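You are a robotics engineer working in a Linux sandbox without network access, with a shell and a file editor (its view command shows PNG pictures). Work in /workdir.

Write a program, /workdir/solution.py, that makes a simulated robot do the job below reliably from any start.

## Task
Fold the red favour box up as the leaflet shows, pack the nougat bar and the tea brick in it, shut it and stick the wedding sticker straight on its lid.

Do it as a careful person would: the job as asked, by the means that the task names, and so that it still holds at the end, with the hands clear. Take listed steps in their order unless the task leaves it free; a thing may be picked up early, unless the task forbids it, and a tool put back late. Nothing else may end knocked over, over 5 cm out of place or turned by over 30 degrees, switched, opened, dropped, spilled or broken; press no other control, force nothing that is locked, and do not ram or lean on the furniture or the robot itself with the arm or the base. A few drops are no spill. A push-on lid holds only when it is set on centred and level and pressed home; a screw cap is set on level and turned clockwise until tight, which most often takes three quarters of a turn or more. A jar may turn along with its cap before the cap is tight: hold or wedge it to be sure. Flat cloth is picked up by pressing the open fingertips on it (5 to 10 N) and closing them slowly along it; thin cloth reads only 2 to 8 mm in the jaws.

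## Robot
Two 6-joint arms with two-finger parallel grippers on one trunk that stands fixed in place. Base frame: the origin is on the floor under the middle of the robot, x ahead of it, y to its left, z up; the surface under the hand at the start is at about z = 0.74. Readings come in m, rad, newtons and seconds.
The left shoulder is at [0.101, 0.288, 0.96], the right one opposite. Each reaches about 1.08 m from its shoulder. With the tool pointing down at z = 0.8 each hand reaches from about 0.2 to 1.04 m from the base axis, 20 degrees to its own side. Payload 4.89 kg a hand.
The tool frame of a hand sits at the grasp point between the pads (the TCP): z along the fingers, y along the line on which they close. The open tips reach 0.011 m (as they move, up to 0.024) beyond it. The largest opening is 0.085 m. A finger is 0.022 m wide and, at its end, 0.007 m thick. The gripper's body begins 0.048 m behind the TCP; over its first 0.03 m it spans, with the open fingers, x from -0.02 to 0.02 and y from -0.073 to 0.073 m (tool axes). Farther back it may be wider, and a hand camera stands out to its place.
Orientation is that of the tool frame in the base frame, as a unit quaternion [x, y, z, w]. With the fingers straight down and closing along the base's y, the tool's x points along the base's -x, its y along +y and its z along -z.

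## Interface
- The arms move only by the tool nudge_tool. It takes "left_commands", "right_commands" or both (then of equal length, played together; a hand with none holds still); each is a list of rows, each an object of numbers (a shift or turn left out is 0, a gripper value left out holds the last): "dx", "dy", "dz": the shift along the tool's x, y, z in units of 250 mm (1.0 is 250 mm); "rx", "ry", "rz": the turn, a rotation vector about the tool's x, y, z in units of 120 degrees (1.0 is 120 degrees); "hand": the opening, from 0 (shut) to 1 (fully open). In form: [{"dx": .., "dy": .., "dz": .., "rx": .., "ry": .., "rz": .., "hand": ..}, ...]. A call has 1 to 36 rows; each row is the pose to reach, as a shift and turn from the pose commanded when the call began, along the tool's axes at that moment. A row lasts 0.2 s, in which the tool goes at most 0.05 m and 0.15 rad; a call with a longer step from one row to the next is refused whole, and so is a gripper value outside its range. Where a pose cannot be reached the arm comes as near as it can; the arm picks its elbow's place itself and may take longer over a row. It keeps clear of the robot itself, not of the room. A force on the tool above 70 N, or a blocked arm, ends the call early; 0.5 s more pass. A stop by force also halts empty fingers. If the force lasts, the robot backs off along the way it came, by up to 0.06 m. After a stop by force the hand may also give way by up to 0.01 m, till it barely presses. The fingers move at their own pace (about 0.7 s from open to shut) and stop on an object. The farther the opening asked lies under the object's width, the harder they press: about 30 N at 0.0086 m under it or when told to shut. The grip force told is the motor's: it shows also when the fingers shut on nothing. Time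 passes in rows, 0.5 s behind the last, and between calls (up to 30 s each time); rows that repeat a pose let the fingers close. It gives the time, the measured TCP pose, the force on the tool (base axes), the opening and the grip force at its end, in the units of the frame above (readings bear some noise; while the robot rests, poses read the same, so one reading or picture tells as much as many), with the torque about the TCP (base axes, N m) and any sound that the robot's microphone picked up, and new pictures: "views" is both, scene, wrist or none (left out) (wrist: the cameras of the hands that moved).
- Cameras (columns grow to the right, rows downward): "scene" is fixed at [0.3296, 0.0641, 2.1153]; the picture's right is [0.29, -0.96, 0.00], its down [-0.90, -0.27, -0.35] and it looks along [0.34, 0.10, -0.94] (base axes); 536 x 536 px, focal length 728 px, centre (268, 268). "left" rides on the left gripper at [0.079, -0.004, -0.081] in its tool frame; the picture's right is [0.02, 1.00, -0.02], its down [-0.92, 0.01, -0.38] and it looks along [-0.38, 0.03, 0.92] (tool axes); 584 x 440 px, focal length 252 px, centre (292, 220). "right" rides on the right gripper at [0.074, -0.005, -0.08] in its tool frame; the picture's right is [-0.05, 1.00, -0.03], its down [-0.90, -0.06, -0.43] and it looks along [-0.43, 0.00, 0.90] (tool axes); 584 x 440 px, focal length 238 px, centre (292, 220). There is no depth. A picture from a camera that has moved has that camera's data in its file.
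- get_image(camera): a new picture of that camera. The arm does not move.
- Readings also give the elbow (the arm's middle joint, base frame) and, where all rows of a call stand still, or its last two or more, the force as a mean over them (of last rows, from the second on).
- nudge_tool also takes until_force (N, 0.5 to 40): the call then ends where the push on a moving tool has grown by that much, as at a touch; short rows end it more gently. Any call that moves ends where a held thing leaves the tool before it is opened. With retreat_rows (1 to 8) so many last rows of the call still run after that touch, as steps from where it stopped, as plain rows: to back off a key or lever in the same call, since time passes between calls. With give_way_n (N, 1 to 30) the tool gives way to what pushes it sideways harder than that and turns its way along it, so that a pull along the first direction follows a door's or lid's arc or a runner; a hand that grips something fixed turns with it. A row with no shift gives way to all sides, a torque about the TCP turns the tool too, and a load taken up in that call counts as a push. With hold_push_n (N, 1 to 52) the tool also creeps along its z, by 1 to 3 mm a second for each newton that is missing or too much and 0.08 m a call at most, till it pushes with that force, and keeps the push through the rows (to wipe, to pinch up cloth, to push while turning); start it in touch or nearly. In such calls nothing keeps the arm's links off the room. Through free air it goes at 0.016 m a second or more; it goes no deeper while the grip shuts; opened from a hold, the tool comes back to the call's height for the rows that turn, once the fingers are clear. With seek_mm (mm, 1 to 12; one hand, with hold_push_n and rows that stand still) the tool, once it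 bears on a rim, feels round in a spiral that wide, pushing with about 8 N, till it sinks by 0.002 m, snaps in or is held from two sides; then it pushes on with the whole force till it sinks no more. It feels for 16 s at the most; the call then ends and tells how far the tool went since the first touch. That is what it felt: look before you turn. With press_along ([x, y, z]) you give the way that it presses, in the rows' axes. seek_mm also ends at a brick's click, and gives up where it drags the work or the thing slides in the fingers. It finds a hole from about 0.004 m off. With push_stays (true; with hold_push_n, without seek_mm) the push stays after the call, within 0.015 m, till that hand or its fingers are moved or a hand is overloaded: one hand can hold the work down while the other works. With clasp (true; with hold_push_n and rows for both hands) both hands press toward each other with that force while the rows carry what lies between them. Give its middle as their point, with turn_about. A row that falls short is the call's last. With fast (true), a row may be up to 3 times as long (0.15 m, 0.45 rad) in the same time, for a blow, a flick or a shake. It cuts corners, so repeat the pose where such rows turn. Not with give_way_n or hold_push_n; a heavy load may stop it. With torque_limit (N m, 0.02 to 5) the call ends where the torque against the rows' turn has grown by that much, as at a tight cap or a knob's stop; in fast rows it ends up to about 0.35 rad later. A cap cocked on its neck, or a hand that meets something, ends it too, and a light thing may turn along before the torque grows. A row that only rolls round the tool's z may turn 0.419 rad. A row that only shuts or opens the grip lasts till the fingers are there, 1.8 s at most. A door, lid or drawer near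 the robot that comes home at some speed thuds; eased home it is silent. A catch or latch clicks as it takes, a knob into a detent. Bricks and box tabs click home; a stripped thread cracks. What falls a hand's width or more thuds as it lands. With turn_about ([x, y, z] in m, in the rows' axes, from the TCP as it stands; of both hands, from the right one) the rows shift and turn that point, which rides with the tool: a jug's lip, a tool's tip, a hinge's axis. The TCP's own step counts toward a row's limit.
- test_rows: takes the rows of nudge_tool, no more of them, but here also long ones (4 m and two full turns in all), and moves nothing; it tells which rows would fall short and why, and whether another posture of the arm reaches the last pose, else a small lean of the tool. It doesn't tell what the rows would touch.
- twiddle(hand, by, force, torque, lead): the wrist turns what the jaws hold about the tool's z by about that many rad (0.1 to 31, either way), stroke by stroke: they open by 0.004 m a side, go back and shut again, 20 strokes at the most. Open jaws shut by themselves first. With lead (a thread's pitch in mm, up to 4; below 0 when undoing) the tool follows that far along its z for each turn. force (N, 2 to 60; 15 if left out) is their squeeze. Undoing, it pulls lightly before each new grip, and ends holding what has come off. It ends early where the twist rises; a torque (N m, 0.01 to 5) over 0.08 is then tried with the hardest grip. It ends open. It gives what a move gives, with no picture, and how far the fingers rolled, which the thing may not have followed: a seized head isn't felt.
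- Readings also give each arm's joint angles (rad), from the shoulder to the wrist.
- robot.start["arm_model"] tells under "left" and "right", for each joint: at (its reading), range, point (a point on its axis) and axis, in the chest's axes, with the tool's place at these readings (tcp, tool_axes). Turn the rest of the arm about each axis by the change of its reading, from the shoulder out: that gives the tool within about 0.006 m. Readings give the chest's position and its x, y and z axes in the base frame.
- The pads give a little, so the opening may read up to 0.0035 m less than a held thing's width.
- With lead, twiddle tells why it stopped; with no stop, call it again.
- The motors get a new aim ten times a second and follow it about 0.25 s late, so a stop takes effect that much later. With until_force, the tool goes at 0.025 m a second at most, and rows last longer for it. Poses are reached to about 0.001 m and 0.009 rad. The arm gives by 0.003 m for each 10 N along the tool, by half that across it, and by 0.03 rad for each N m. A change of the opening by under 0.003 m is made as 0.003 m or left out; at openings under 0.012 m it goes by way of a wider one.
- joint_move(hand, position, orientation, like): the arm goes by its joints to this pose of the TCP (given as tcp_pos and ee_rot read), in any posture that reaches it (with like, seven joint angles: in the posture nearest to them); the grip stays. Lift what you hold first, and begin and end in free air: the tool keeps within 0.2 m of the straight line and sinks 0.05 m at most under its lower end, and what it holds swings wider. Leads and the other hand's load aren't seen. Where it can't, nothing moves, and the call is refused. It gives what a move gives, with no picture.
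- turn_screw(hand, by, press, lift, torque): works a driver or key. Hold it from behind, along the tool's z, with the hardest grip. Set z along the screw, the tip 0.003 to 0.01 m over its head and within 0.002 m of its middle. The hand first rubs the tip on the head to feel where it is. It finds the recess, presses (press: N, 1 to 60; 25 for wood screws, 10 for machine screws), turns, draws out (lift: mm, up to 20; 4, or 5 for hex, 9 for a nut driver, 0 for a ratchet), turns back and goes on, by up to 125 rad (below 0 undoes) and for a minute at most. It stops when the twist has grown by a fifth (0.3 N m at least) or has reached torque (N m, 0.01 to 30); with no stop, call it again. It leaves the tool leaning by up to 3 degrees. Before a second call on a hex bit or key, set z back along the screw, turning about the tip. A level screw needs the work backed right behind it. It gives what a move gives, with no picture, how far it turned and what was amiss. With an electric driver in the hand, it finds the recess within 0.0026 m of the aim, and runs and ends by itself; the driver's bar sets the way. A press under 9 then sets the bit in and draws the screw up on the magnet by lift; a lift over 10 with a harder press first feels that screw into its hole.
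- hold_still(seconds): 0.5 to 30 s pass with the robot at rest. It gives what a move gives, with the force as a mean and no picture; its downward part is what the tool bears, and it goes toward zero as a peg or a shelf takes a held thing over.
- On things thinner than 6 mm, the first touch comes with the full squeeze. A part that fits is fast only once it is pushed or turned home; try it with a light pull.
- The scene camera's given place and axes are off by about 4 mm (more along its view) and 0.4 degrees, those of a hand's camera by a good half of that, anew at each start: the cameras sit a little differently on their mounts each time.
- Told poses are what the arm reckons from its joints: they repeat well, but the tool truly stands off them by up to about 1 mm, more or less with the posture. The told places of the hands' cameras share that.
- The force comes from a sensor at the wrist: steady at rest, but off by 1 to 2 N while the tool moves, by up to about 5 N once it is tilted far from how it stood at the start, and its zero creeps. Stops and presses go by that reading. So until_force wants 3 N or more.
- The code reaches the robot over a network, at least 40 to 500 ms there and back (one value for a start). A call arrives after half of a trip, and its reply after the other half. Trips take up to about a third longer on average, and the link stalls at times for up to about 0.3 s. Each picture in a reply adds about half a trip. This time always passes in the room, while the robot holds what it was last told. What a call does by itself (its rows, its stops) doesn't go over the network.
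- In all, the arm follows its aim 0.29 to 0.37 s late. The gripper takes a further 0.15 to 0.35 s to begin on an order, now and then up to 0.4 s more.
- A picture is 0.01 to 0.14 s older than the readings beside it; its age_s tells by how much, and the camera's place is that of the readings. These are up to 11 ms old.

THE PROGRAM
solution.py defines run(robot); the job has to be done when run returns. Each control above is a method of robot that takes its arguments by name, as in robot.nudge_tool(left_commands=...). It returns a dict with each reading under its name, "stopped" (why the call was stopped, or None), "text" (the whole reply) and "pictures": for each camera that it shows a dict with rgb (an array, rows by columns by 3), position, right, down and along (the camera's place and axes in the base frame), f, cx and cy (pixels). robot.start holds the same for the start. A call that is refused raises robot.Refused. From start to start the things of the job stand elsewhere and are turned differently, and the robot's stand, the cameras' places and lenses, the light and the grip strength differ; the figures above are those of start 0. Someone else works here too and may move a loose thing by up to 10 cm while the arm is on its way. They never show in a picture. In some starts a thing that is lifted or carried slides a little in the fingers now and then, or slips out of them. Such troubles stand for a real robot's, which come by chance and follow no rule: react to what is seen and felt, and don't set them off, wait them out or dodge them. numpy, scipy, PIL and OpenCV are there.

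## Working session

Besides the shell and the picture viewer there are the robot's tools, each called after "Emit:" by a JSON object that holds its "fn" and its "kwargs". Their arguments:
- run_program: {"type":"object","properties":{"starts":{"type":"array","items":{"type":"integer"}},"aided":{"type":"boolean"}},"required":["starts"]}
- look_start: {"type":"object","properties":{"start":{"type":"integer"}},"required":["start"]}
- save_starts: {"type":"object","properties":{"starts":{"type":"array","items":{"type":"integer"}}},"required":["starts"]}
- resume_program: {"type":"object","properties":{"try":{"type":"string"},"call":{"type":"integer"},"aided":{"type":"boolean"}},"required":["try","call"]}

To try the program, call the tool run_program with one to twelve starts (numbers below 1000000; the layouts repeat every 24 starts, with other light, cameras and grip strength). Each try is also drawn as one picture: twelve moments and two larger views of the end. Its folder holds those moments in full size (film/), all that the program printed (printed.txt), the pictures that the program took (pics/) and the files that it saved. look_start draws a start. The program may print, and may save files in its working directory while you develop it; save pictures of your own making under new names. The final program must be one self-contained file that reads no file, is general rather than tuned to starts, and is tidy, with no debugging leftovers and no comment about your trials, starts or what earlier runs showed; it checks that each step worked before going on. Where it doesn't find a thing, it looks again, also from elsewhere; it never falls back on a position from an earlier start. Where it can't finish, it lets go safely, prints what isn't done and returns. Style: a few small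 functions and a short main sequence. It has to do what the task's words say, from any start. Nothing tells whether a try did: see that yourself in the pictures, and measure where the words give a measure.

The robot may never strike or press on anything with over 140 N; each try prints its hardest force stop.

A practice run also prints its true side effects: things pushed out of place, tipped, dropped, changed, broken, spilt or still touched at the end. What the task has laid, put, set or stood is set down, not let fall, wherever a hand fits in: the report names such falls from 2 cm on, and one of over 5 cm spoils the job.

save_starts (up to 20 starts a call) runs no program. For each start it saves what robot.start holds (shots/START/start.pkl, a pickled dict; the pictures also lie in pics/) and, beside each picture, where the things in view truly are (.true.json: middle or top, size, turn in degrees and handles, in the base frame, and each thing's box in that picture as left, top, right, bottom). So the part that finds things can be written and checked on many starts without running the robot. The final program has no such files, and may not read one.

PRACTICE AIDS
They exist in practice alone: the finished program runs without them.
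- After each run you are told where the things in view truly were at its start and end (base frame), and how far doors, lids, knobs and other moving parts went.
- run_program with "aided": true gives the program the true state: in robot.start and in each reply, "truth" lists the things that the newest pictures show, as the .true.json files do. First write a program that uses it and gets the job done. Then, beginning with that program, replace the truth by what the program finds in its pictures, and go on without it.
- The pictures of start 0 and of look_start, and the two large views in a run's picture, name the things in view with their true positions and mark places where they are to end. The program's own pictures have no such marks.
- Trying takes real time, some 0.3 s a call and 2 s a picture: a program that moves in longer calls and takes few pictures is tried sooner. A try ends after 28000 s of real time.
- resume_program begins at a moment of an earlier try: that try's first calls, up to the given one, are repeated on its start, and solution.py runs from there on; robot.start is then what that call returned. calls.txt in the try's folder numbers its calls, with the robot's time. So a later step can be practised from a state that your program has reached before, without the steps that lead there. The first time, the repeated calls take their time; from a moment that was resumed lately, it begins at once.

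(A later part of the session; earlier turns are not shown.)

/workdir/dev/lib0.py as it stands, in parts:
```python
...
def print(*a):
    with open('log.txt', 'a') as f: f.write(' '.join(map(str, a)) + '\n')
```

```bash
cd /workdir && cat dev/f4.py dev/f5.py dev/t.py dev/main.py dev/col.py; cat mkt.sh off.sh lg.sh last.sh mont.py
```

```text
def lift_flap(job, hand, hinge, outward, length, axes, force):
    """The shut fingers bear on the flap's cut edge and carry it up round its crease."""
    box = job.box
    ray = lambda a: outward * cos(a) + Z * sin(a)
    edge = hinge + outward * (length + 11)
    hand.move(box, (edge - 16 * outward + 45 * Z, axes, 0), (edge - 16 * outward + 12 * Z,))
    hand.touch(box, -16 * Z)
    level = (hand.tip(box)[2] - 2.3) * Z
    hand.move(box, (edge - 16 * outward + 7 * Z,), (edge + 5 * outward + 7 * Z,), (edge + 5 * outward + level,), step=7)
    hand.move(box, (edge + 4 * outward + level,))
    hand.touch(box, -16 * outward, 3.5)
    hand.touch(box, -5 * Z, 6)
    hand.push(box, -ray(10), force, *[STILL] * 8, push_stays=True)
    job.rep('pre', '', [hand.side])
    centre = hand.tip(box) - length * outward
    for first, last, step in ((0, 12, 1.5), (12, 32, 3), (32, 54, 4), (54, 74, 4)):
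        hand.push(box, -ray((first + last) / 2), force, *[(centre + length * ray(a),) for a in span(first, last, step)[1:]], push_stays=True)
    job.rep('arc', hand.name[0], [hand.side])

def outer_up(job, side):
    box, hand = job.box, job.hand[side]
    out = side * Y
    crease = out * (box.L / 2 + box.H + 3.4)
    hand.move(box, ((0, side * 200, 110), tool(-90 * side), 0))
    lift_flap(job, hand, crease, out, box.H + 1, tool(-90 * side), 13)
    hand.wait(2)
    hand.move(box, (hand.tip(box) + 20 * Z + 3 * out,), (crease + 44 * out + (box.H + 15) * Z, tool(), 70), STILL)
    job.locate()
    hand.move(box, (crease + 44 * out + 16 * Z, tool(0, 0, side * 20)), (crease + 26 * out + 20 * Z,), (crease + 3 * out + (box.H - 20) * Z, tool(0, -6)), (None, None, 0), STILL, STILL, step=10)
    job.rep('pinched', 's', [side])
    centre = hand.tip(box) - box.H * out
    hand.move(box, *[(centre + box.H * (out * cos(a) + Z * sin(a)),) for a in span(0, 86, 5)])
    hand.wait(3); hand.grip(50); hand.shift(box, 40 * Z + 20 * out)

def crease_rim(job, side):
    box, hand = job.box, job.hand[side]
    at = lambda out, up: np.array([-6, side * (box.L / 2 + out + 11), box.H + up])
    hand.move(box, (at(95, 70), tool(-90 * side, -12), 0), (at(95, 10),))
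    hand.move(box, (at(50, 0),), (at(20, 16),), (at(-4, 22),), (at(-14, 14),), step=10)
    hand.push(box, -Z, 35, *[STILL] * 5, push_stays=True)
    hand.push(box, -Z, 35, (hand.tip(box) - side * 7 * Y,), *[STILL] * 20, step=1.5, push_stays=True)
    job.rep('pressed', 's' + hand.name[0], [side])
    hand.move(box, (at(-15, 10),), (at(0, 20),), (at(60, 20),), step=10)

def roll_over(job, side):
    box, hand = job.box, job.hand[side]
    def at(angle, radius, lean, gap, back=0):
        axes = tool(0, -7, side * lean)
        return (np.array([3, side * (box.L / 2 + radius * cos(angle) + 2), 1.5 + radius * sin(angle)]) - side * axes[:, 1] * max(gap, 11) / 2 - back * axes[:, 2], axes, gap)
    r = box.H - 14
    hand.move(box, at(42, r, 45, 55, 50), STILL)
    hand.move(box, *[at(*way) for way in ((45, r, 45, 55), (60, r, 45, 55), (75, r, 38, 54), (89, r, 25, 52), (90, r - 3, 0, 52), (90, box.H - 30, 0, 48), (90, 22, 0, 36))], STILL, STILL, step=5, turn=4)
    hand.move(box, at(90, 23, 0, 20), STILL, STILL, at(90, 24, 0, 9), STILL, STILL, STILL, step=3)
    job.rep('shut', 's' + hand.name[0], [side])
    hand.grip(24); hand.shift(box, 65 * Z)
    hand.move(box, ((-6, side * (box.L / 2 - 3), box.H + 15), tool(-90 * side, -12), 0))
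    hand.touch(box, -20 * Z)
    hand.push(box, -Z, 32, *[STILL] * 12)
    hand.shift(box, 30 * Z)
    job.rep('done', 'slr')

def side_wall(job, side):
    outer_up(job, side); crease_rim(job, side); roll_over(job, side)
def wing_way(box, side, depth=0):
    """Shut fingers that come behind the wing and sweep it round till it nearly lies on the lid."""
    way = [(30, 80, 50, 0, 50), (30, 32, 32, 0, 50), (0, 32, 32, -3, 50), (-24, 28, 32, -10, 48), (-38, 14, 34, -16, 44),
           (-40, 0, 36, -20, 40), (-38, -14, 36, -24, 35), (-30, -28, 36, -28, 25), (depth - 19, -36, 36, -30, 15)]
    return [((box.W / 2 + x, side * (box.L / 2 - 10.4 + y), box.H + 2.5 + z), tool(0, lean_x, side * lean_y), 0) for x, y, z, lean_x, lean_y in way]

def hold_rim(job, side):
    box, hand = job.box, job.hand[side]
    place = np.array([-14, side * (box.L / 2 + 7), box.H])
    hand.move(box, (place + [0, side * 30, 60], tool(-90 * side, -4, side * 25), 0), (place + 12 * Z,))
    hand.touch(box, -20 * Z)
    hand.push(box, [0, -side * .15, -1], 35, *[STILL] * 8, push_stays=True)

def fold_wing(job, side):
    box, hand = job.box, job.hand[side]
    way = wing_way(box, side)
    hand.move(box, ((0, side * (box.L / 2 + 75), box.H + 55), way[0][1], 0), *way[:2])
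    for k in (3, 5, 7):
        hand.move(box, *way[k - 1:k + 1], step=6); job.rep(f'wing {k}', 's' + job.hand[-side].name[0] + hand.name[0], [side])
    hand.move(box, way[-1], *[STILL] * 20, step=6)
    job.rep('held', 'slr', [side])
    hand.move(box, *way[-2:3:-1], ((0, side * (box.L / 2 + 40), box.H + 50),), step=15)
    job.rep('rest', 's' + hand.name[0], [side])

def lid_point(box, lid, tuck, radius, off=0):
    way = lambda a: np.array([-sin(a), 0, cos(a)])
    return np.array([box.W / 2, 0, box.H + 2.5]) + (box.W - 3) * way(lid) + radius * way(lid + tuck) + off * way(lid + tuck - 90)

def tuck_pose(box, side, lid, tuck, gap=0, back=0):
    return (lid_point(box, lid, tuck, box.H - 32 + back) + side * 20 * Y, tool(-90 * side, -lid - tuck, side * 20), gap)

def fold_tuck(job, side):
    box, hand = job.box, job.hand[side]
    at = lambda *a: tuck_pose(box, side, *a)
    hand.move(box, ((-20, side * 120, 280), tool(-90 * side, 0, side * 20), 70), at(0, 0, 70, 45), at(0, 0, 70), at(0, 0, 0), STILL, STILL)
    job.rep('pinched', 's', [side])
    for a, b in ((0, .5), (.5, 1)):
        hand.move(box, *[at(-55 * t, 112 * t) for t in span(a, b, .05)])
        job.rep(f'tuck {b}', 's' + hand.name[0], [side])
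    hand.wait(3)
    hand.move(box, *[at(-55 * t, 112 * t) for t in span(1, .58, .07)], at(-32, 65, 30), STILL, STILL, at(-32, 65, 30, 50))
    job.rep('rest', 's' + hand.name[0], [side])

def ridge_pose(box, side, lid, tuck, radius, lean, gap=None):
    front, across = lid_point(box, lid, tuck, radius, 2.5), np.array([cos(lean), 0, sin(lean)])
    normal = np.array([cos(lid), 0, sin(lid)])
    gap = gap or ((lid_point(box, lid, 0, 0, 1.5) - front) @ normal) / (across @ normal)
    return (front + across * gap / 2 + side * 25 * Y, tool(-90 * side, -lean), gap)

CLOSE = [(-32, 45, 42, 0, 36), (-20, 75, 40, 0, 36), (0, 88, 36, 0, 38), (20, 100, 34, 0), (40, 108, 34, 8), (55, 114, 34, 15), (64, 112, 32, 15), (72, 104, 24, 12)]

def close_lid(job, side):
    box, hand = job.box, job.hand[side]
    way = [ridge_pose(box, side, *w) for w in CLOSE]
    hand.move(box, (way[0][0] + [-40, 0, 50], *way[0][1:]), (way[0][0] + 30 * Z,), way[0])
    for w, c in zip(way[1:], CLOSE[1:]):
        hand.move(box, w, step=8); job.rep(str(c), 's' + hand.name[0], [side])
    hand.move(box, ((-box.W / 2 + 18, side * 25, box.H + 12), tool(-90 * side, 0, side * 5), 50), step=6)
    job.rep('nearly', 's' + hand.name[0], [side])
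    hand.touch(box, -14 * Z, 10)
    job.rep('down', 's' + hand.name[0], [side])
    hand.wait(5)
    hand.shift(box, 60 * Z, step=10)
    job.rep('off', 's' + hand.name[0], [side])
    hand.wait(10)
    job.rep('later', 's' + hand.name[0], [side])
def off_rim(job, side):
    job.hand[side].shift(job.box, [0, side * 10, 20], step=10); job.hand[side].shift(job.box, [0, side * 50, 30])
def main(robot):
    job = TrueJob(robot, 66.5); box = job.box; hand = job.hand[RIGHT]
    off_rim(job, LEFT); job.hand[LEFT].shift(box, [-50, 80, 80])
    hand.move(box, ((50, 0, 130), tool(0, 0), 70)); job.rep('lid', 'r', [])
    T = job.robot.T; log(T['wedding sticker'], T.get('label feeder'))
    s = T['wedding sticker']; S = Frame(np.array(s['centre']) * 1000, s['yaw'] + 90)
    for tip, ax in (((-40, 0, 70), tool(0, -25)), ((-70, 0, 30), tool(90, -50)), ((-70, 0, 5), tool(90, -80)), ((-50, -40, 5), rot(Z, 35) @ tool(90, -80))):
        hand.move(S, (tip, ax, 85)); job.rep('look', 'r', []); log(hand.slack(S, tip, ax), hand.read('joint angles'))
def run(robot):
    try:
        main(robot)
    except Exception as e:
        import traceback
        log('EXC', repr(e), [f'{f.name}:{f.lineno}' for f in traceback.extract_tb(e.__traceback__)][1:])
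# offline clearance checker
import functools, json, glob
@functools.lru_cache(None)
def cloud(gap):
    P=[]; lab=[]; sh=tip_reach(0)-tip_reach(gap)
    def ring(b,x0,x1,y0,y1,name,full=False):
        xs,ys=span(x0,x1,3),span(y0,y1,3)
        for x in xs:
            for y in ys:
                if full or x in(xs[0],xs[-1]) or y in(ys[0],ys[-1]): P.append((x,y,-b)); lab.append(name)
    for b in span(0,105,2.5):
        o=np.interp(b,[0,3,7,20,37,47,53],[4,6.5,9,12,21,29,31])+gap/2 if b<=53 else np.interp(b,[53,88-sh*1.5,95-sh,105],[31+gap/2,64+gap*.11,67+gap*.07,45])
        w=np.interp(b,[0,20,40,55,60,105],[11,11,13.5,13.5,19.5,20])
        i=gap/2 if b<=38 else (min(gap/2+4,np.interp(b,[45,75],[gap/2+4,4])) if b<72-sh else 0)
        for s in(1,-1): ring(b,-w,w,s*i,s*o,('tip' if b<8 else 'pad' if b<=25 else 'knuckle' if b<56 else 'link')+'+-'[s<0],b==0 or abs(b-73+sh)<2)
    for b in span(105-sh,320,5):
        r=np.interp(b+sh,[105,125],[25,39])
        for a in span(0,360,7): P.append((r*cos(a),39*sin(a),-b)); lab.append('wrist')
    for b in span(105,135,3): ring(b-sh,65,97,-25,20,'camera',b==105)
    for b in span(135,160,5): ring(b-sh,35,75,-8,8,'bracket')
    for b in span(96,138,4): ring(b-sh,-57,-30,-20,20,'plug',b==96)
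    return np.array(P),np.array(lab)
def poly_dist(Q,O):
    A,B=O,np.roll(O,-1,0); d=B-A
    t=np.clip(((Q[:,None]-A)*d).sum(-1)/(d*d).sum(-1),0,1)
    D=np.linalg.norm(Q[:,None]-A-t[...,None]*d,axis=-1).min(1)
    y=Q[:,1:2]; cross=((A[:,1]>y)!=(B[:,1]>y))&(Q[:,0:1]<A[:,0]+(y-A[:,1])*d[:,0]/(d[:,1]+1e-12))
    return np.where(cross.sum(1)%2==1,0,D)
def clearance(box,tip,axes,gap,within=8):
    P,lab=cloud(round(gap)); P=P@axes.T+tip; out={}
    for n,(p,A,O) in box.panels().items():
        Q=(P-p)@A.T; m=(abs(Q[:,2])<25)&(Q[:,:2]>O.min(0)-within).all(1)&(Q[:,:2]<O.max(0)+within).all(1)
        if not m.any(): continue
        Q=Q[m]; e=poly_dist(Q[:,:2],O); d=np.hypot(e,np.maximum(abs(Q[:,2])-1.5,0)); k=d.argmin()
        if d[k]<within: out[n]=f'{d[k]:.0f} {lab[m][k]}' if d[k]>0 else f'HIT{(d==0).sum()} '+'/'.join(sorted(set(lab[m][d==0])))
    k=P[:,2].argmin()
    if P[k,2]<3: out['table']=f'{P[k,2]:.0f} {lab[k]}'
    return '; '.join(f"{n if isinstance(n,str) else n[0]+''.join('+-'[v<0] for v in n[1:])} {v}" for n,v in out.items())
NAMES={'front wall':('wall',-1),'back wall':('wall',1),'lid':'lid','tuck flap':'tuck'}
for _n,_s in(('left',1),('right',-1)):
    NAMES.update({_n+' front ear':('ear',-1,_s),_n+' back ear':('ear',1,_s),_n+' outer wall':('outer',_s),_n+' wall top':('rim',_s),_n+' inner wall':('inner',_s),_n+' lid wing':('wing',_s)})
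def load_pic(f):
    c=json.load(open(f[:-4]+'.json')); c['rgb']=cv2.imread(f)[...,::-1].copy(); return c
def proj(c,P):
    d=np.asarray(P)-np.array(c['position'])*1000; z=d@c['along']
    return np.stack([c['cx']+c['f']*(d@c['right'])/z,c['cy']+c['f']*(d@c['down'])/z],-1)
def draw(c,box,sc=2,pts=None):
    im=cv2.resize(c['rgb'][...,::-1],None,fx=sc,fy=sc,interpolation=cv2.INTER_CUBIC)
    if box:
      for n,(p,A,O) in box.panels().items():
        W=box.world(p+O@A[:2])
        if ((W-np.array(c['position'])*1000)@c['along']).min()>5: cv2.polylines(im,[(proj(c,W)*sc*16).astype(np.int32)],True,(255,255,0),1,cv2.LINE_AA,4)
    if pts is not None:
        for u in proj(c,pts)*sc: cv2.circle(im,(int(u[0]),int(u[1])),0,(0,255,0),-1)
    return im
def follow(box,name,way,a0,n=3):
    a=a0
    for p,q in zip(way,way[1:]):
        for t in np.arange(1,n+1)/n:
            tip=np.add(p[0],t*np.subtract(q[0],p[0])); ax=p[1]@Rotation.from_rotvec(Rotation.from_matrix(p[1].T@q[1]).as_rotvec()*t).as_matrix()
            key=name if isinstance(name,str) else name[0]+''.join('+-'[v<0] for v in name[1:])
            while True:
                box.folds[name]=a; c=clearance(box,tip,ax,p[2]+t*(q[2]-p[2]),7)
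                if key+' HIT' not in c or a>179: break
                a+=2
            if t==1 or 'HIT' in c: print(a,tip,c)
#!/bin/bash
cd /workdir; ./mk.sh src/a_motion.py src/b_box.py dev/dbg.py dev/f1.py dev/f2.py dev/ears.py dev/f3.py "$@" dev/t.py dev/main.py
#!/bin/bash
# runs a python snippet (stdin) with the given sources loaded
cd /workdir; ( cat src/a_motion.py src/b_box.py dev/col.py "$@"; echo; echo 'np.set_printoptions(precision=1,suppress=True,linewidth=200)'; cat ) > /tmp/off_$$.py; python3 /tmp/off_$$.py; rm /tmp/off_$$.py
#!/bin/bash
d=${1:-$(/workdir/last.sh)}; echo $d; sed -E 's/ [A-Za-z]+=-?0\.[0-9]\b//g' $d/log.txt
#!/bin/bash
ls -d /workdir/runs/*/ | sort -V | tail -1
import sys,glob
from PIL import Image, ImageDraw
out=sys.argv[1]; cols=int(sys.argv[2]); sc=float(sys.argv[3]); fs=sys.argv[4:]
ims=[Image.open(f).convert('RGB') for f in fs]
w=int(max(i.width for i in ims)*sc); h=int(max(i.height for i in ims)*sc)
W=Image.new('RGB',(cols*w,((len(ims)+cols-1)//cols)*h))
for k,im in enumerate(ims):
    im=im.resize((int(im.width*sc),int(im.height*sc)),Image.BICUBIC); ImageDraw.Draw(im).text((3,3),fs[k].split('/')[-1],fill=(255,255,0))
    W.paste(im,((k%cols)*w,(k//cols)*h))
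W.save(out)
```

View /workdir/start0/pics/000_scene.png

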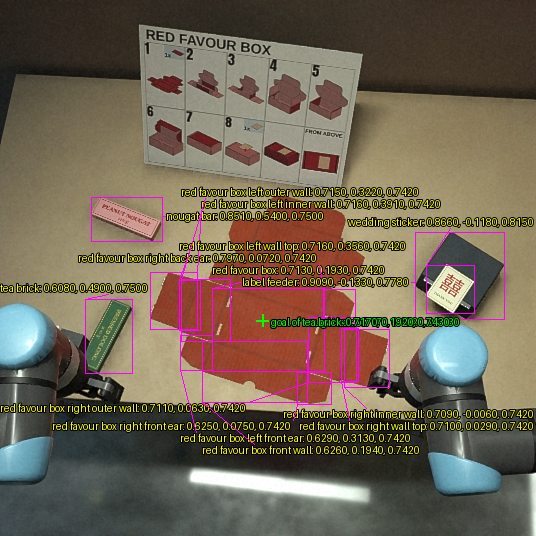

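```bash
cd /workdir && ls runs | tail -5; ls runs/041_start7/pics; cat runs/041_start7/log.txt; cat tab.py; python3 tab.py | head -30; cat dev/kin.py
```

```text
037_start7
038_start7
039_start7
040_start7
041_start7
490_right.json
490_right.png
492_scene.json
492_scene.png
493_left.json
493_left.png
494_right.json
494_right.png
499_right.json
499_right.png
501_right.json
501_right.png
503_right.json
503_right.png
#9 lid B=91 F=89 Li=89 Lo=90 Lt=91 Lw=98 Rfe=90 Ri=87 Ro=90 Rt=92 Rw=98 lid=91 tuck=88
{'name': 'wedding sticker', 'centre': [0.998, -0.313, 0.82], 'size': [0.06, 0.076, 0.0], 'yaw': -71.0, 'tilt': 0, 'foot_top_z': [0.819, 0.822], 'n': 9} {'name': 'label feeder', 'centre': [1.041, -0.298, 0.783], 'size': [0.12, 0.118, 0.075], 'yaw': -71.0, 'tilt': 0, 'foot_top_z': [0.746, 0.821], 'n': 4}
#11 look 
111.31341861929366 [-0.1  0.9  0.   1.   2.3  1.4 -0.4]
#13 look 
219.32321235753477 [-0.2  0.9  0.   1.5  3.2  1.2 -1.9]
  #14 stopped: stopped in row 4 (right hand): the arm was blocked; the commanded pose is now the measured one
EXC Trouble('the right hand was stopped in row 4 (right hand): the arm was blocked; the commanded pose is now the measured one') ['main:650', 'move:148', 'nudge:116']
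import json,numpy as np,pickle,collections
allp=collections.defaultdict(list)
for s in range(40):
    T={}
    for c in ['scene','left','right']:
        for t in json.load(open(f'shots/{s}/pics/000_{c}.true.json'))['things']: T[t['name']]=t
    b=T['red favour box']
    f=lambda n:(T[n]['centre'],T[n]['yaw']) if n in T else None
    print(s,b['centre'],b['size'],b['yaw']+90,'N',f('nougat bar'),'T',f('tea brick'),'S',f('wedding sticker'))
    a=np.radians(b['yaw']+90);R=np.array([[np.cos(a),np.sin(a),0],[-np.sin(a),np.cos(a),0],[0,0,1]])
    for n,t in T.items():
        if 'pivot' in t:
            allp[n].append(np.r_[R@(np.array(t['pivot'])-b['centre']),R@(np.array(t['centre'])-b['centre']),R@np.array(t['axis']), t['shut_open'], t['now'], R@(np.array(t['handles'][0])-b['centre']) if 'handles' in t else [0,0,0]])
        elif 'size' in t and 'centre' in t: allp[n].append(np.array(t['size']))
np.set_printoptions(precision=4,suppress=True,linewidth=200)
for n,v in allp.items(): print(n,len(v),np.mean(v,0), np.std(v,0)[:3])
0 [0.713, 0.193, 0.742] [0.195, 0.112, 0.003] -1.0 N ([0.851, 0.54, 0.75], -97.0) T ([0.608, 0.49, 0.75], 173.0) S ([0.866, -0.118, 0.815], -109.0)
1 [0.739, -0.2, 0.733] [0.198, 0.114, 0.003] 6.0 N ([1.026, 0.049, 0.742], -157.0) T ([0.793, 0.138, 0.742], -158.0) S ([0.715, -0.544, 0.806], -118.0)
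2 [0.723, -0.143, 0.732] [0.196, 0.111, 0.003] -9.0 N ([0.924, 0.125, 0.74], -104.0) T ([1.065, 0.115, 0.74], -87.0) S ([0.832, -0.452, 0.805], -100.0)
3 [0.701, 0.154, 0.746] [0.193, 0.108, 0.003] -2.0 N ([0.678, 0.488, 0.754], 11.0) T ([0.832, 0.472, 0.754], 110.0) S ([0.881, -0.061, 0.819], -77.0)
4 [0.708, -0.11, 0.735] [0.188, 0.107, 0.003] -8.0 N ([0.883, 0.161, 0.744], -127.0) T ([0.821, 0.261, 0.744], 17.0) S ([0.964, -0.321, 0.808], -86.0)
5 [0.77, 0.246, 0.75] [0.192, 0.117, 0.003] 18.0 N ([0.792, 0.589, 0.759], 21.0) T ([0.565, 0.597, 0.759], 66.0) S ([0.913, -0.065, 0.823], -89.0)
6 [0.763, -0.091, 0.749] [0.197, 0.113, 0.003] -27.0 N ([1.002, 0.126, 0.757], -27.0) T ([0.995, 0.01, 0.757], -23.0) S ([0.943, -0.456, 0.822], -104.0)
7 [0.735, -0.068, 0.747] [0.192, 0.118, 0.003] -7.0 N ([0.741, 0.25, 0.756], -3.0) T ([0.901, 0.233, 0.756], 99.0) S ([0.998, -0.313, 0.82], -71.0)
8 [0.718, 0.135, 0.746] [0.179, 0.108, 0.003] 4.0 N ([0.739, 0.453, 0.754], 14.0) T ([0.821, 0.351, 0.754], -33.0) S ([0.871, -0.253, 0.818], -87.0)
9 [0.74, -0.143, 0.751] [0.183, 0.119, 0.003] -7.0 N ([1.004, 0.07, 0.759], -83.0) T ([0.753, 0.251, 0.759], -93.0) S ([0.769, -0.461, 0.824], -94.0)
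10 [0.727, -0.005, 0.74] [0.188, 0.114, 0.003] -18.0 N ([0.96, 0.246, 0.749], 121.0) T ([0.797, 0.332, 0.749], 31.0) S ([1.014, -0.328, 0.813], -50.0)
11 [0.747, -0.036, 0.742] [0.193, 0.108, 0.003] 19.0 N ([0.863, 0.383, 0.75], 95.0) T ([0.978, 0.182, 0.75], -162.0) S ([0.754, -0.33, 0.814], -86.0)
12 [0.751, 0.062, 0.747] [0.194, 0.115, 0.003] 27.0 N ([0.936, 0.443, 0.755], -94.0) T ([0.71, 0.421, 0.755], 32.0) S ([0.942, -0.15, 0.82], -97.0)
13 [0.739, 0.126, 0.737] [0.203, 0.108, 0.003] 23.0 N ([0.833, 0.411, 0.746], 89.0) T ([0.762, 0.571, 0.746], 61.0) S ([0.975, -0.108, 0.81], -62.0)
14 [0.761, -0.074, 0.75] [0.186, 0.107, 0.003] 13.0 N ([0.958, 0.214, 0.758], -152.0) T ([0.8, 0.322, 0.758], -13.0) S ([0.886, -0.313, 0.823], -90.0)
15 [0.763, 0.123, 0.736] [0.196, 0.117, 0.003] 6.0 N ([0.833, 0.36, 0.744], 98.0) T ([0.702, 0.414, 0.744], -162.0) S ([0.985, -0.273, 0.809], -71.0)
16 [0.708, 0.178, 0.747] [0.191, 0.109, 0.003] 1.0 N ([0.696, 0.559, 0.755], -104.0) T ([0.838, 0.501, 0.755], 172.0) S ([0.844, -0.121, 0.82], -81.0)
17 [0.728, -0.194, 0.739] [0.198, 0.117, 0.003] -39.0 N ([0.772, 0.152, 0.747], 23.0) T ([0.963, 0.083, 0.747], -24.0) S ([0.859, -0.497, 0.812], -101.0)
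18 [0.739, 0.118, 0.742] [0.185, 0.114, 0.003] -8.0 N ([0.9, 0.279, 0.75], -34.0) T ([1.047, 0.233, 0.75], 124.0) S ([0.794, -0.247, 0.815], -132.0)
19 [0.718, 0.087, 0.746] [0.203, 0.11, 0.003] 16.0 N ([0.732, 0.422, 0.755], 15.0) T ([0.908, 0.407, 0.755], -100.0) S ([0.952, -0.075, 0.819], -76.0)
20 [0.735, 0.1, 0.743] [0.203, 0.115, 0.003] -12.0 N ([0.812, 0.403, 0.752], -177.0) T ([0.976, 0.354, 0.752], -82.0) S ([0.904, -0.286, 0.816], -91.0)
21 [0.763, -0.001, 0.738] [0.186, 0.108, 0.003] -31.0 N ([1.057, 0.206, 0.746], 94.0) T ([0.823, 0.322, 0.746], 50.0) S ([0.866, -0.284, 0.81], -128.0)
22 [0.73, -0.022, 0.748] [0.185, 0.114, 0.003] -11.0 N ([0.962, 0.176, 0.756], -95.0) T ([1.04, 0.282, 0.756], 95.0) S ([0.884, -0.39, 0.821], -129.0)
23 [0.755, -0.002, 0.75] [0.182, 0.109, 0.003] -20.0 N ([1.031, 0.159, 0.758], 15.0) T ([0.883, 0.317, 0.758], -93.0) S ([0.785, -0.311, 0.822], -96.0)
24 [0.713, 0.193, 0.742] [0.195, 0.112, 0.003] -1.0 N ([0.851, 0.54, 0.75], -97.0) T ([0.608, 0.49, 0.75], 173.0) S ([0.866, -0.118, 0.815], -109.0)
25 [0.739, -0.2, 0.733] [0.198, 0.114, 0.003] 6.0 N ([1.026, 0.049, 0.742], -157.0) T ([0.793, 0.138, 0.742], -158.0) S ([0.715, -0.544, 0.806], -118.0)
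26 [0.723, -0.143, 0.732] [0.196, 0.111, 0.003] -9.0 N ([0.924, 0.124, 0.74], -104.0) T ([1.065, 0.115, 0.74], -87.0) S ([0.832, -0.452, 0.805], -100.0)
27 [0.701, 0.154, 0.746] [0.193, 0.108, 0.003] -2.0 N ([0.678, 0.488, 0.754], 11.0) T ([0.832, 0.472, 0.754], 110.0) S ([0.881, -0.061, 0.819], -77.0)
28 [0.708, -0.11, 0.735] [0.188, 0.107, 0.003] -8.0 N ([0.883, 0.161, 0.744], -127.0) T ([0.821, 0.261, 0.744], 17.0) S ([0.964, -0.321, 0.808], -86.0)
29 [0.77, 0.246, 0.75] [0.192, 0.117, 0.003] 18.0 N ([0.792, 0.589, 0.759], 21.0) T ([0.565, 0.597, 0.759], 66.0) S ([0.913, -0.065, 0.823], -89.0)
class Arm:
    def __init__(s, m, chest_p=(0, 0, .96), chest_R=np.eye(3)):
        k = [0, 1, 3, 4, 5, 6]
        s.at = np.array(m['at'])[k]; s.range = np.array(m['range'])[k]
        C = np.array(chest_R).T
        s.pt = np.array(m['point'])[k] @ C.T + chest_p; s.ax = np.array([unit(a) for a in np.array(m['axis'])[k] @ C.T])
        s.tcp = C @ m['tcp'] + chest_p; s.R = C @ np.array(m['tool_axes']).T
    def fk(s, q):
        R = np.eye(3); t = np.zeros(3); P = []; A = []
        Rs = Rot.from_rotvec(s.ax * (q - s.at)[:, None]).as_matrix()
        for i in range(6):
            P.append(R @ s.pt[i] + t); A.append(R @ s.ax[i])
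            t = R @ (s.pt[i] - Rs[i] @ s.pt[i]) + t; R = R @ Rs[i]
        return R @ s.tcp + t, R @ s.R, np.array(P), np.array(A)
    def ik(s, p, R, q):
        q = np.array(q, float)
        for _ in range(100):
            pc, Rc, P, A = s.fk(q)
            e = np.r_[p - pc, .3 * Rot.from_matrix(R @ Rc.T).as_rotvec()]
            if np.linalg.norm(e) < 1e-4: break
            J = np.vstack([np.cross(A, pc - P).T, .3 * A.T])
            d = J.T @ np.linalg.solve(J @ J.T + 1e-4 * np.eye(6), e)
            q = np.clip(q + d * min(1, .3 / np.abs(d).max()), *s.range.T)
        return q, np.linalg.norm(e)Exception ignored on flushing sys.stdout:
BrokenPipeError: [Errno 32] Broken pipe
```

View /workdir/runs/041_start7/film.png

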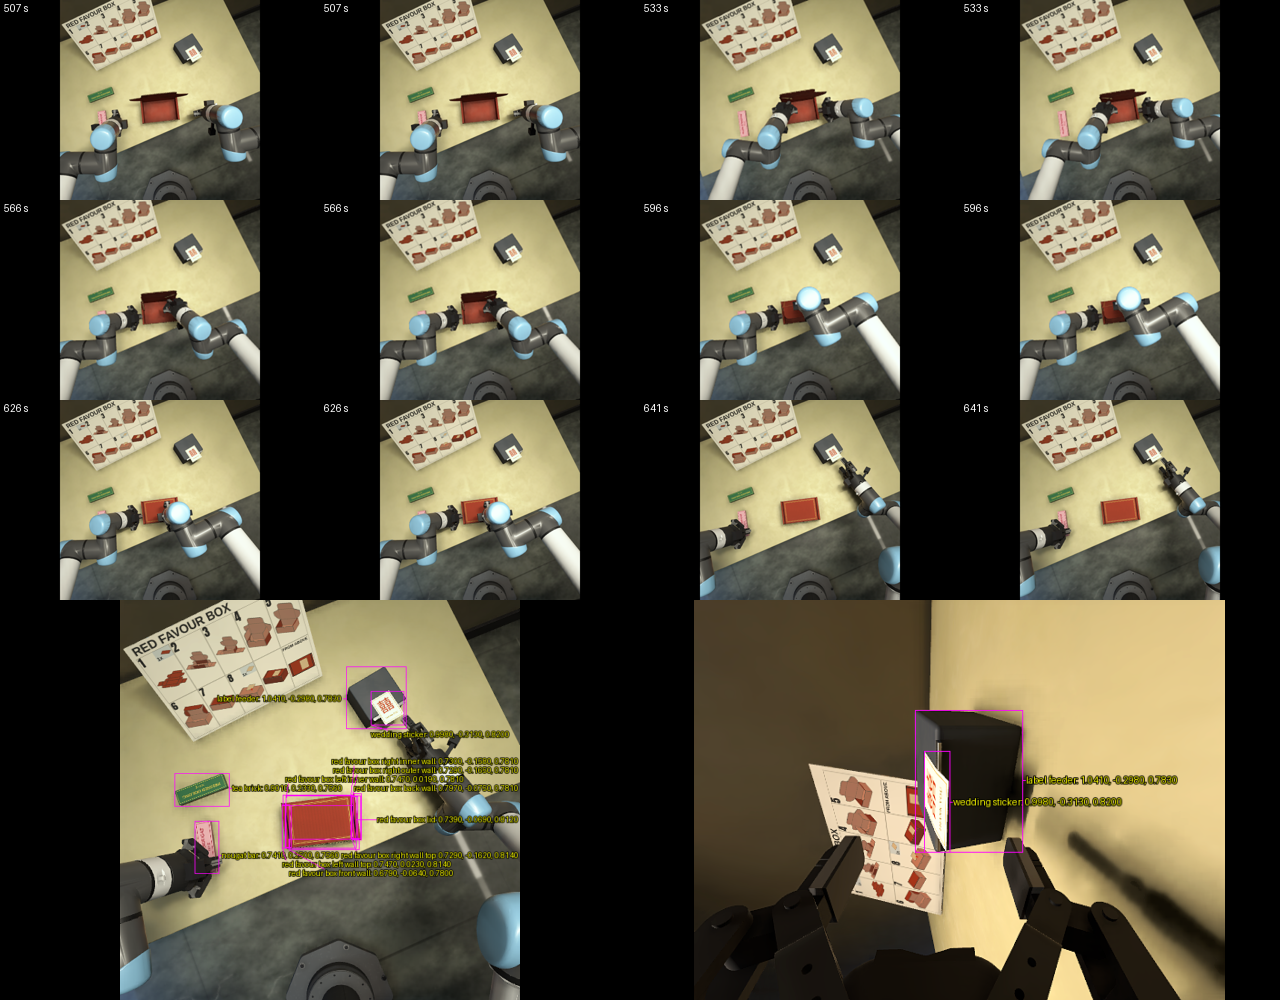

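```bash
cd /workdir && python3 mont.py v/m1.png 2 1.3 runs/041_start7/pics/499_right.png runs/041_start7/pics/501_right.png runs/041_start7/pics/503_right.png runs/041_start7/pics/492_scene.png
```

```text
(no output)
```

View /workdir/v/m1.png

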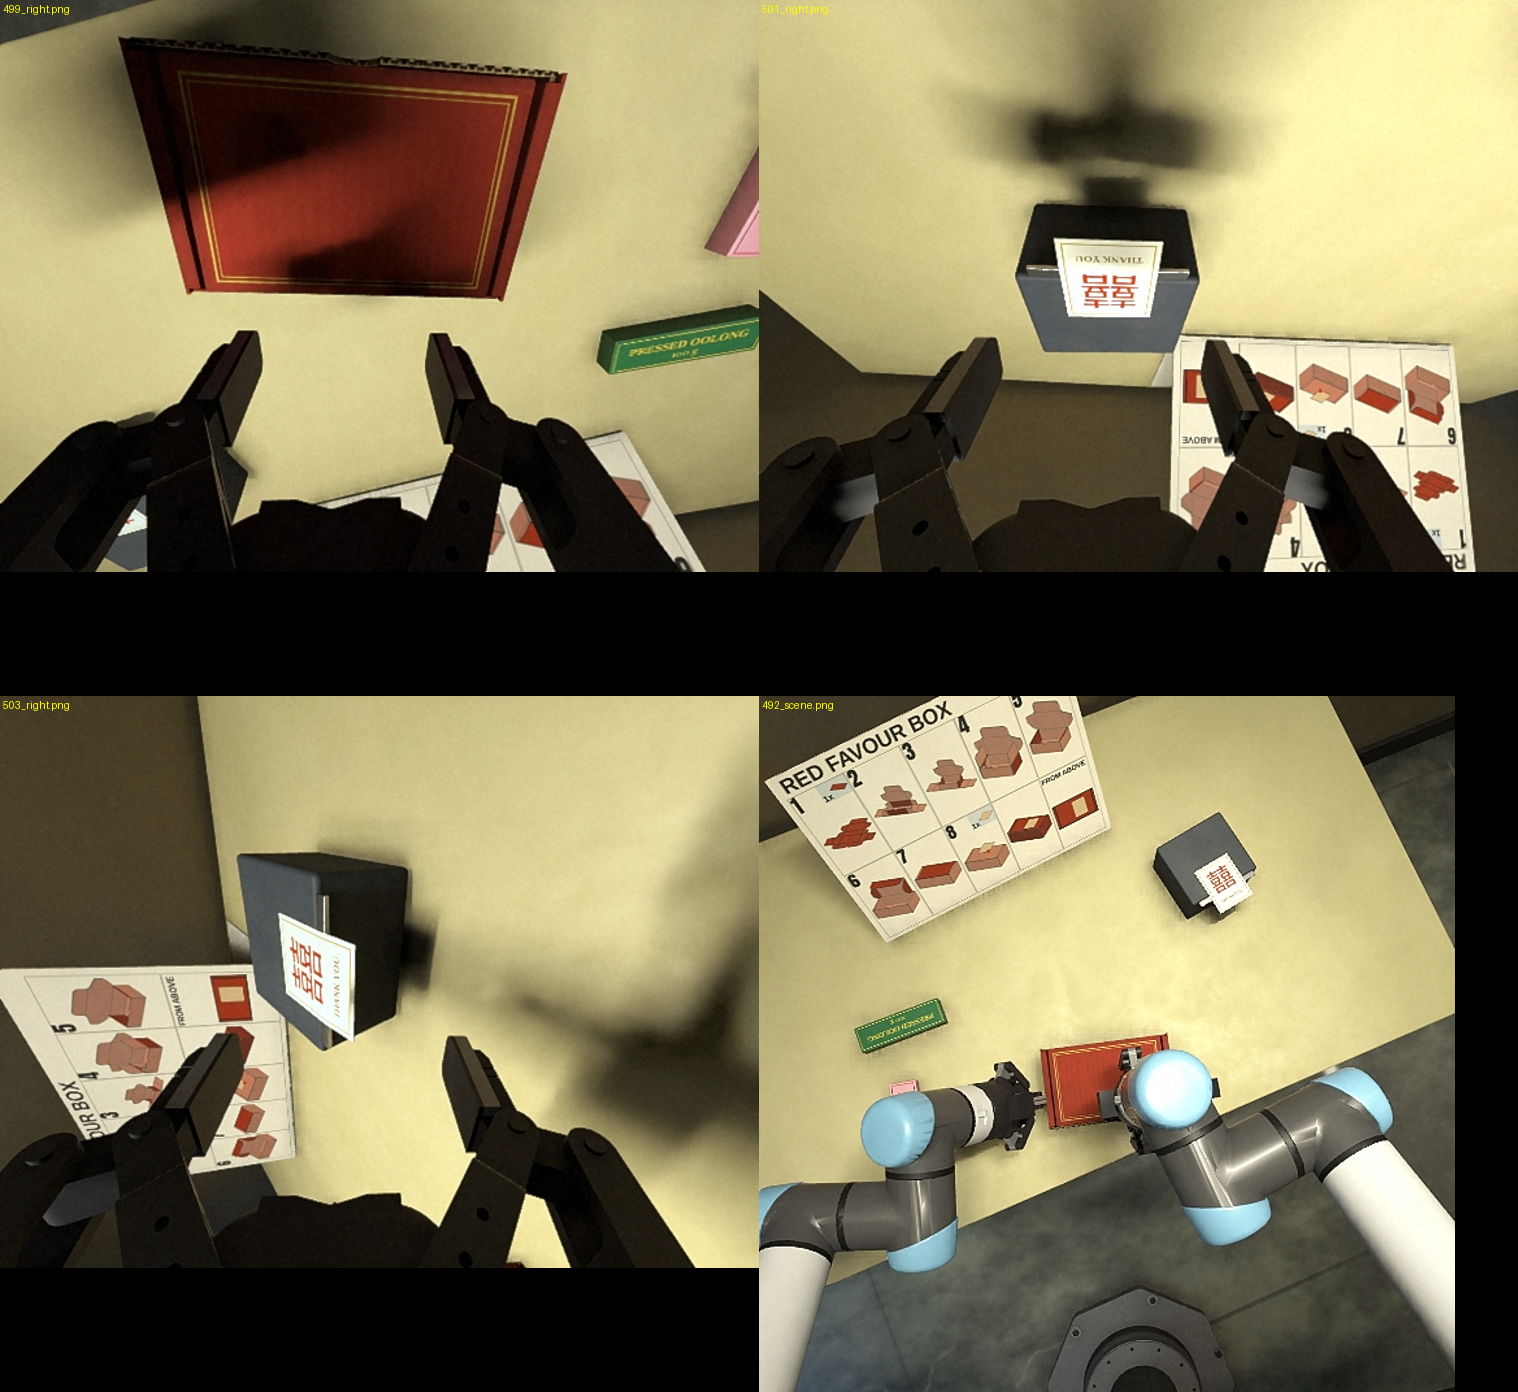

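```bash
cd /workdir && python3 - <<'E'
import json
t=json.load(open('shots/0/pics/000_scene.true.json'))
print(t.keys())
for k in t['things']:
    if 'pivot' not in k: print(k)
print({k:v for k,v in t.items() if k!='things'})
print(json.load(open('shots/0/pics/000_scene.json')))
E
python3 mont.py v/m1.png 4 0.85 $(for s in 0 1 2 3 4 5 6 7 8 9 10 11; do echo shots/$s/pics/000_scene.png; done)
```

```text
dict_keys(['time_s', 'things'])
{'name': 'red favour box', 'centre': [0.713, 0.193, 0.742], 'size': [0.195, 0.112, 0.003], 'yaw': -91.0, 'tilt': 0, 'foot_top_z': [0.74, 0.743], 'box': [212, 288, 324, 371]}
{'name': 'nougat bar', 'centre': [0.851, 0.54, 0.75], 'size': [0.14, 0.042, 0.02], 'yaw': -97.0, 'tilt': 0, 'foot_top_z': [0.74, 0.76], 'box': [91, 197, 162, 241]}
{'name': 'red favour box inside', 'top': [0.717, 0.192, 0.743], 'size': [0.15, 0.085], 'yaw': -91.0}
{'name': 'tea brick', 'centre': [0.608, 0.49, 0.75], 'size': [0.14, 0.042, 0.02], 'yaw': 173.0, 'tilt': 0, 'foot_top_z': [0.74, 0.76], 'box': [85, 299, 132, 373]}
{'name': 'wedding sticker', 'centre': [0.866, -0.118, 0.815], 'size': [0.06, 0.076, 0.0], 'yaw': -109.0, 'tilt': 0, 'foot_top_z': [0.813, 0.816], 'box': [426, 265, 474, 313]}
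{'name': 'label feeder', 'centre': [0.909, -0.133, 0.778], 'size': [0.12, 0.118, 0.075], 'yaw': -109.0, 'tilt': 0, 'foot_top_z': [0.74, 0.815], 'box': [415, 232, 504, 319]}
{'time_s': 0.0}
{'position': [0.3296, 0.0641, 2.1153], 'right': [0.2875, -0.9578, 0.0], 'down': [-0.8964, -0.269, -0.3522], 'along': [0.3373, 0.1012, -0.9359], 'f': 728.3, 'cx': 268.0, 'cy': 268.0, 'age_s': 0.041}
```

View /workdir/v/m1.png

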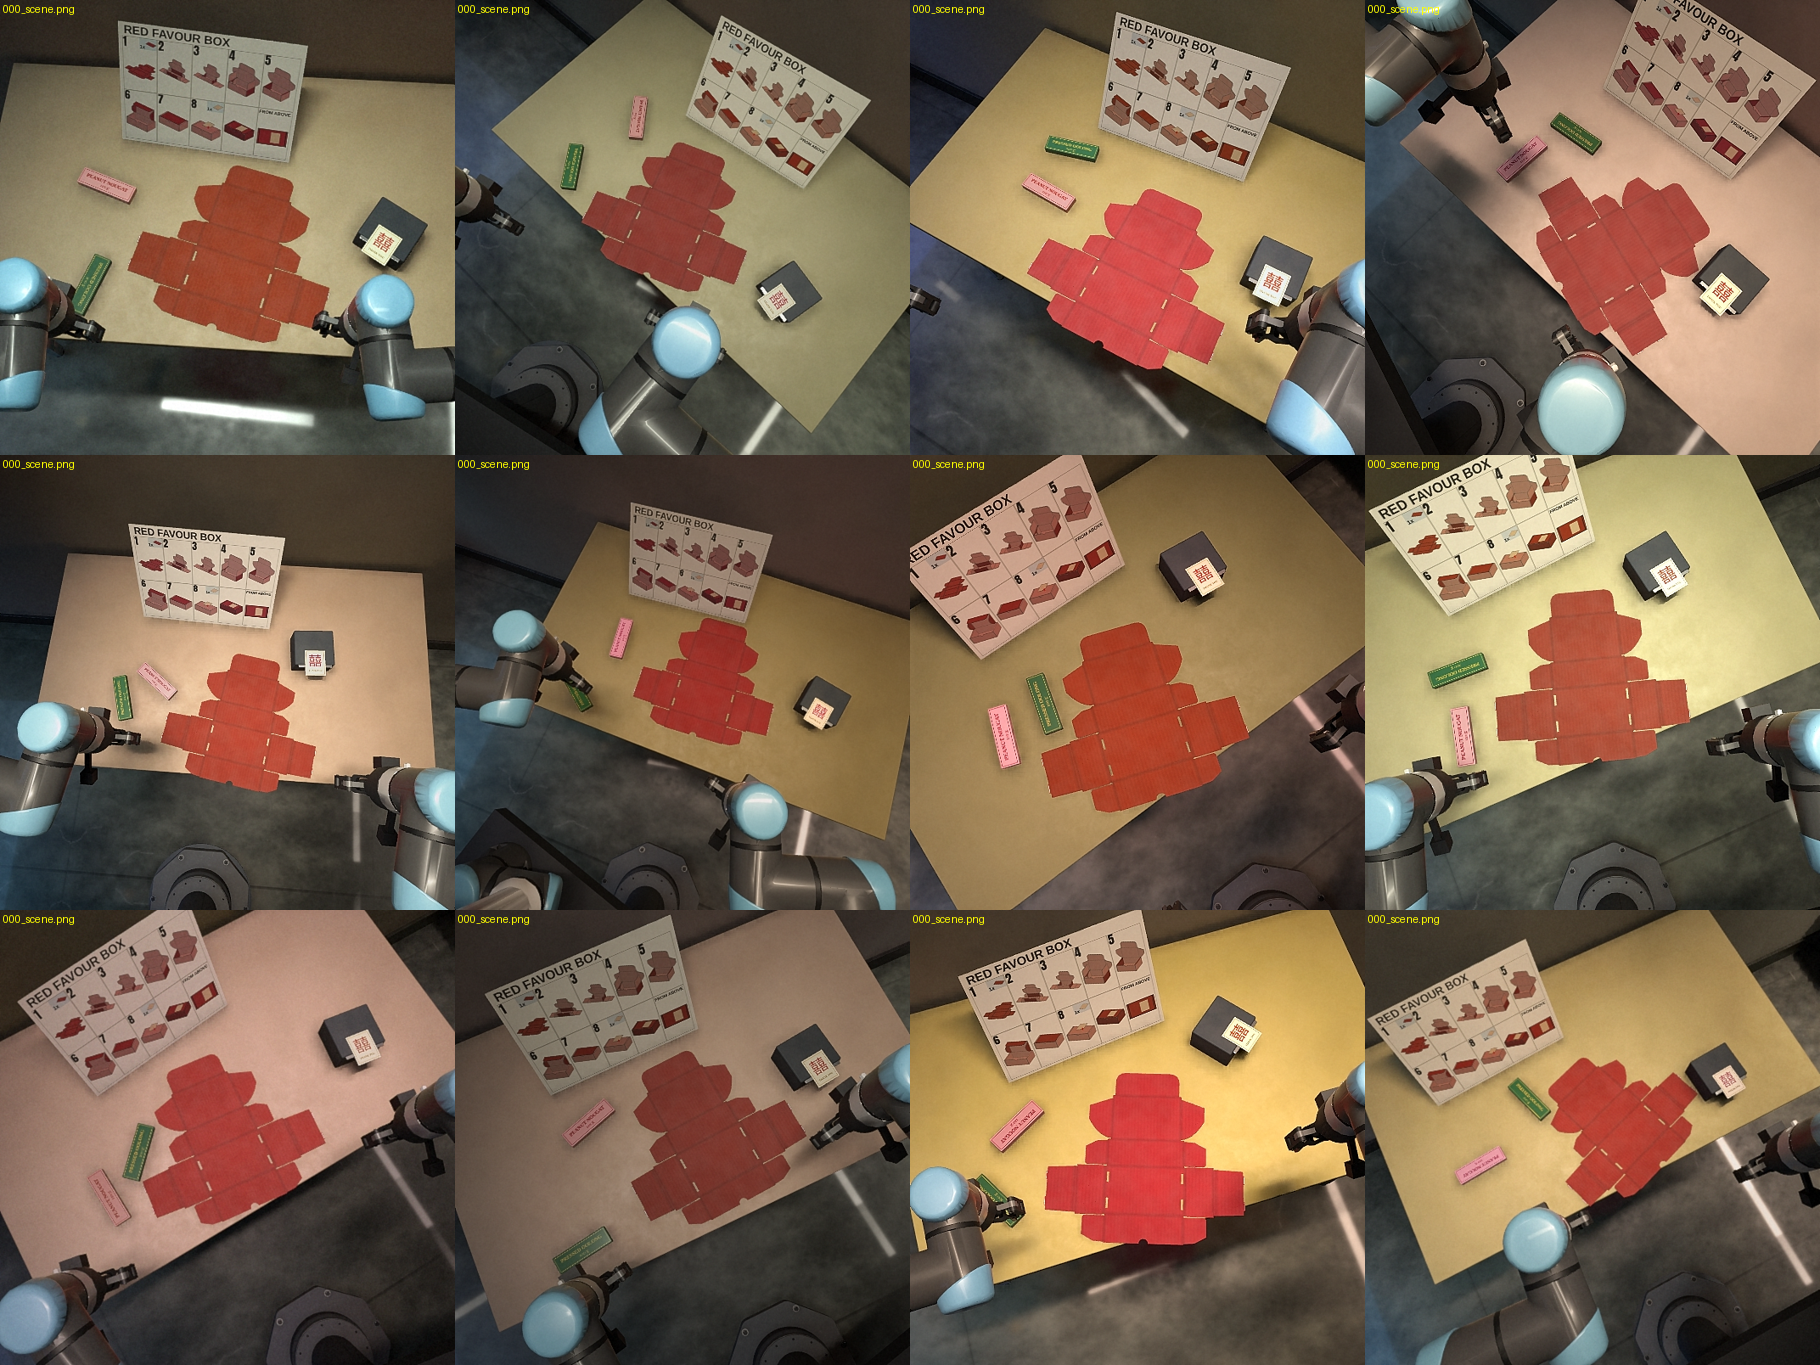

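```bash
cd /workdir && python3 - <<'E'
import cv2,numpy as np
P=[(272,136),(345,163),(324,154),(363,150),(256,156),(280,149),(188,103),(206,74),(204,83),(221,104),(231,96),(176,122)]
out=[]
for s,(u,v) in enumerate(P):
    im=cv2.imread(f'shots/{s}/pics/000_scene.png'); u,v=int(u/.85),int(v/.85)
    c=cv2.resize(im[v-28:v+28,u-28:u+28],None,fx=7,fy=7,interpolation=cv2.INTER_CUBIC)
    out.append(c)
cv2.imwrite('v/m1.png',np.vstack([np.hstack(out[i:i+4]) for i in (0,4,8)]))
E
```

```text
(no output)
```

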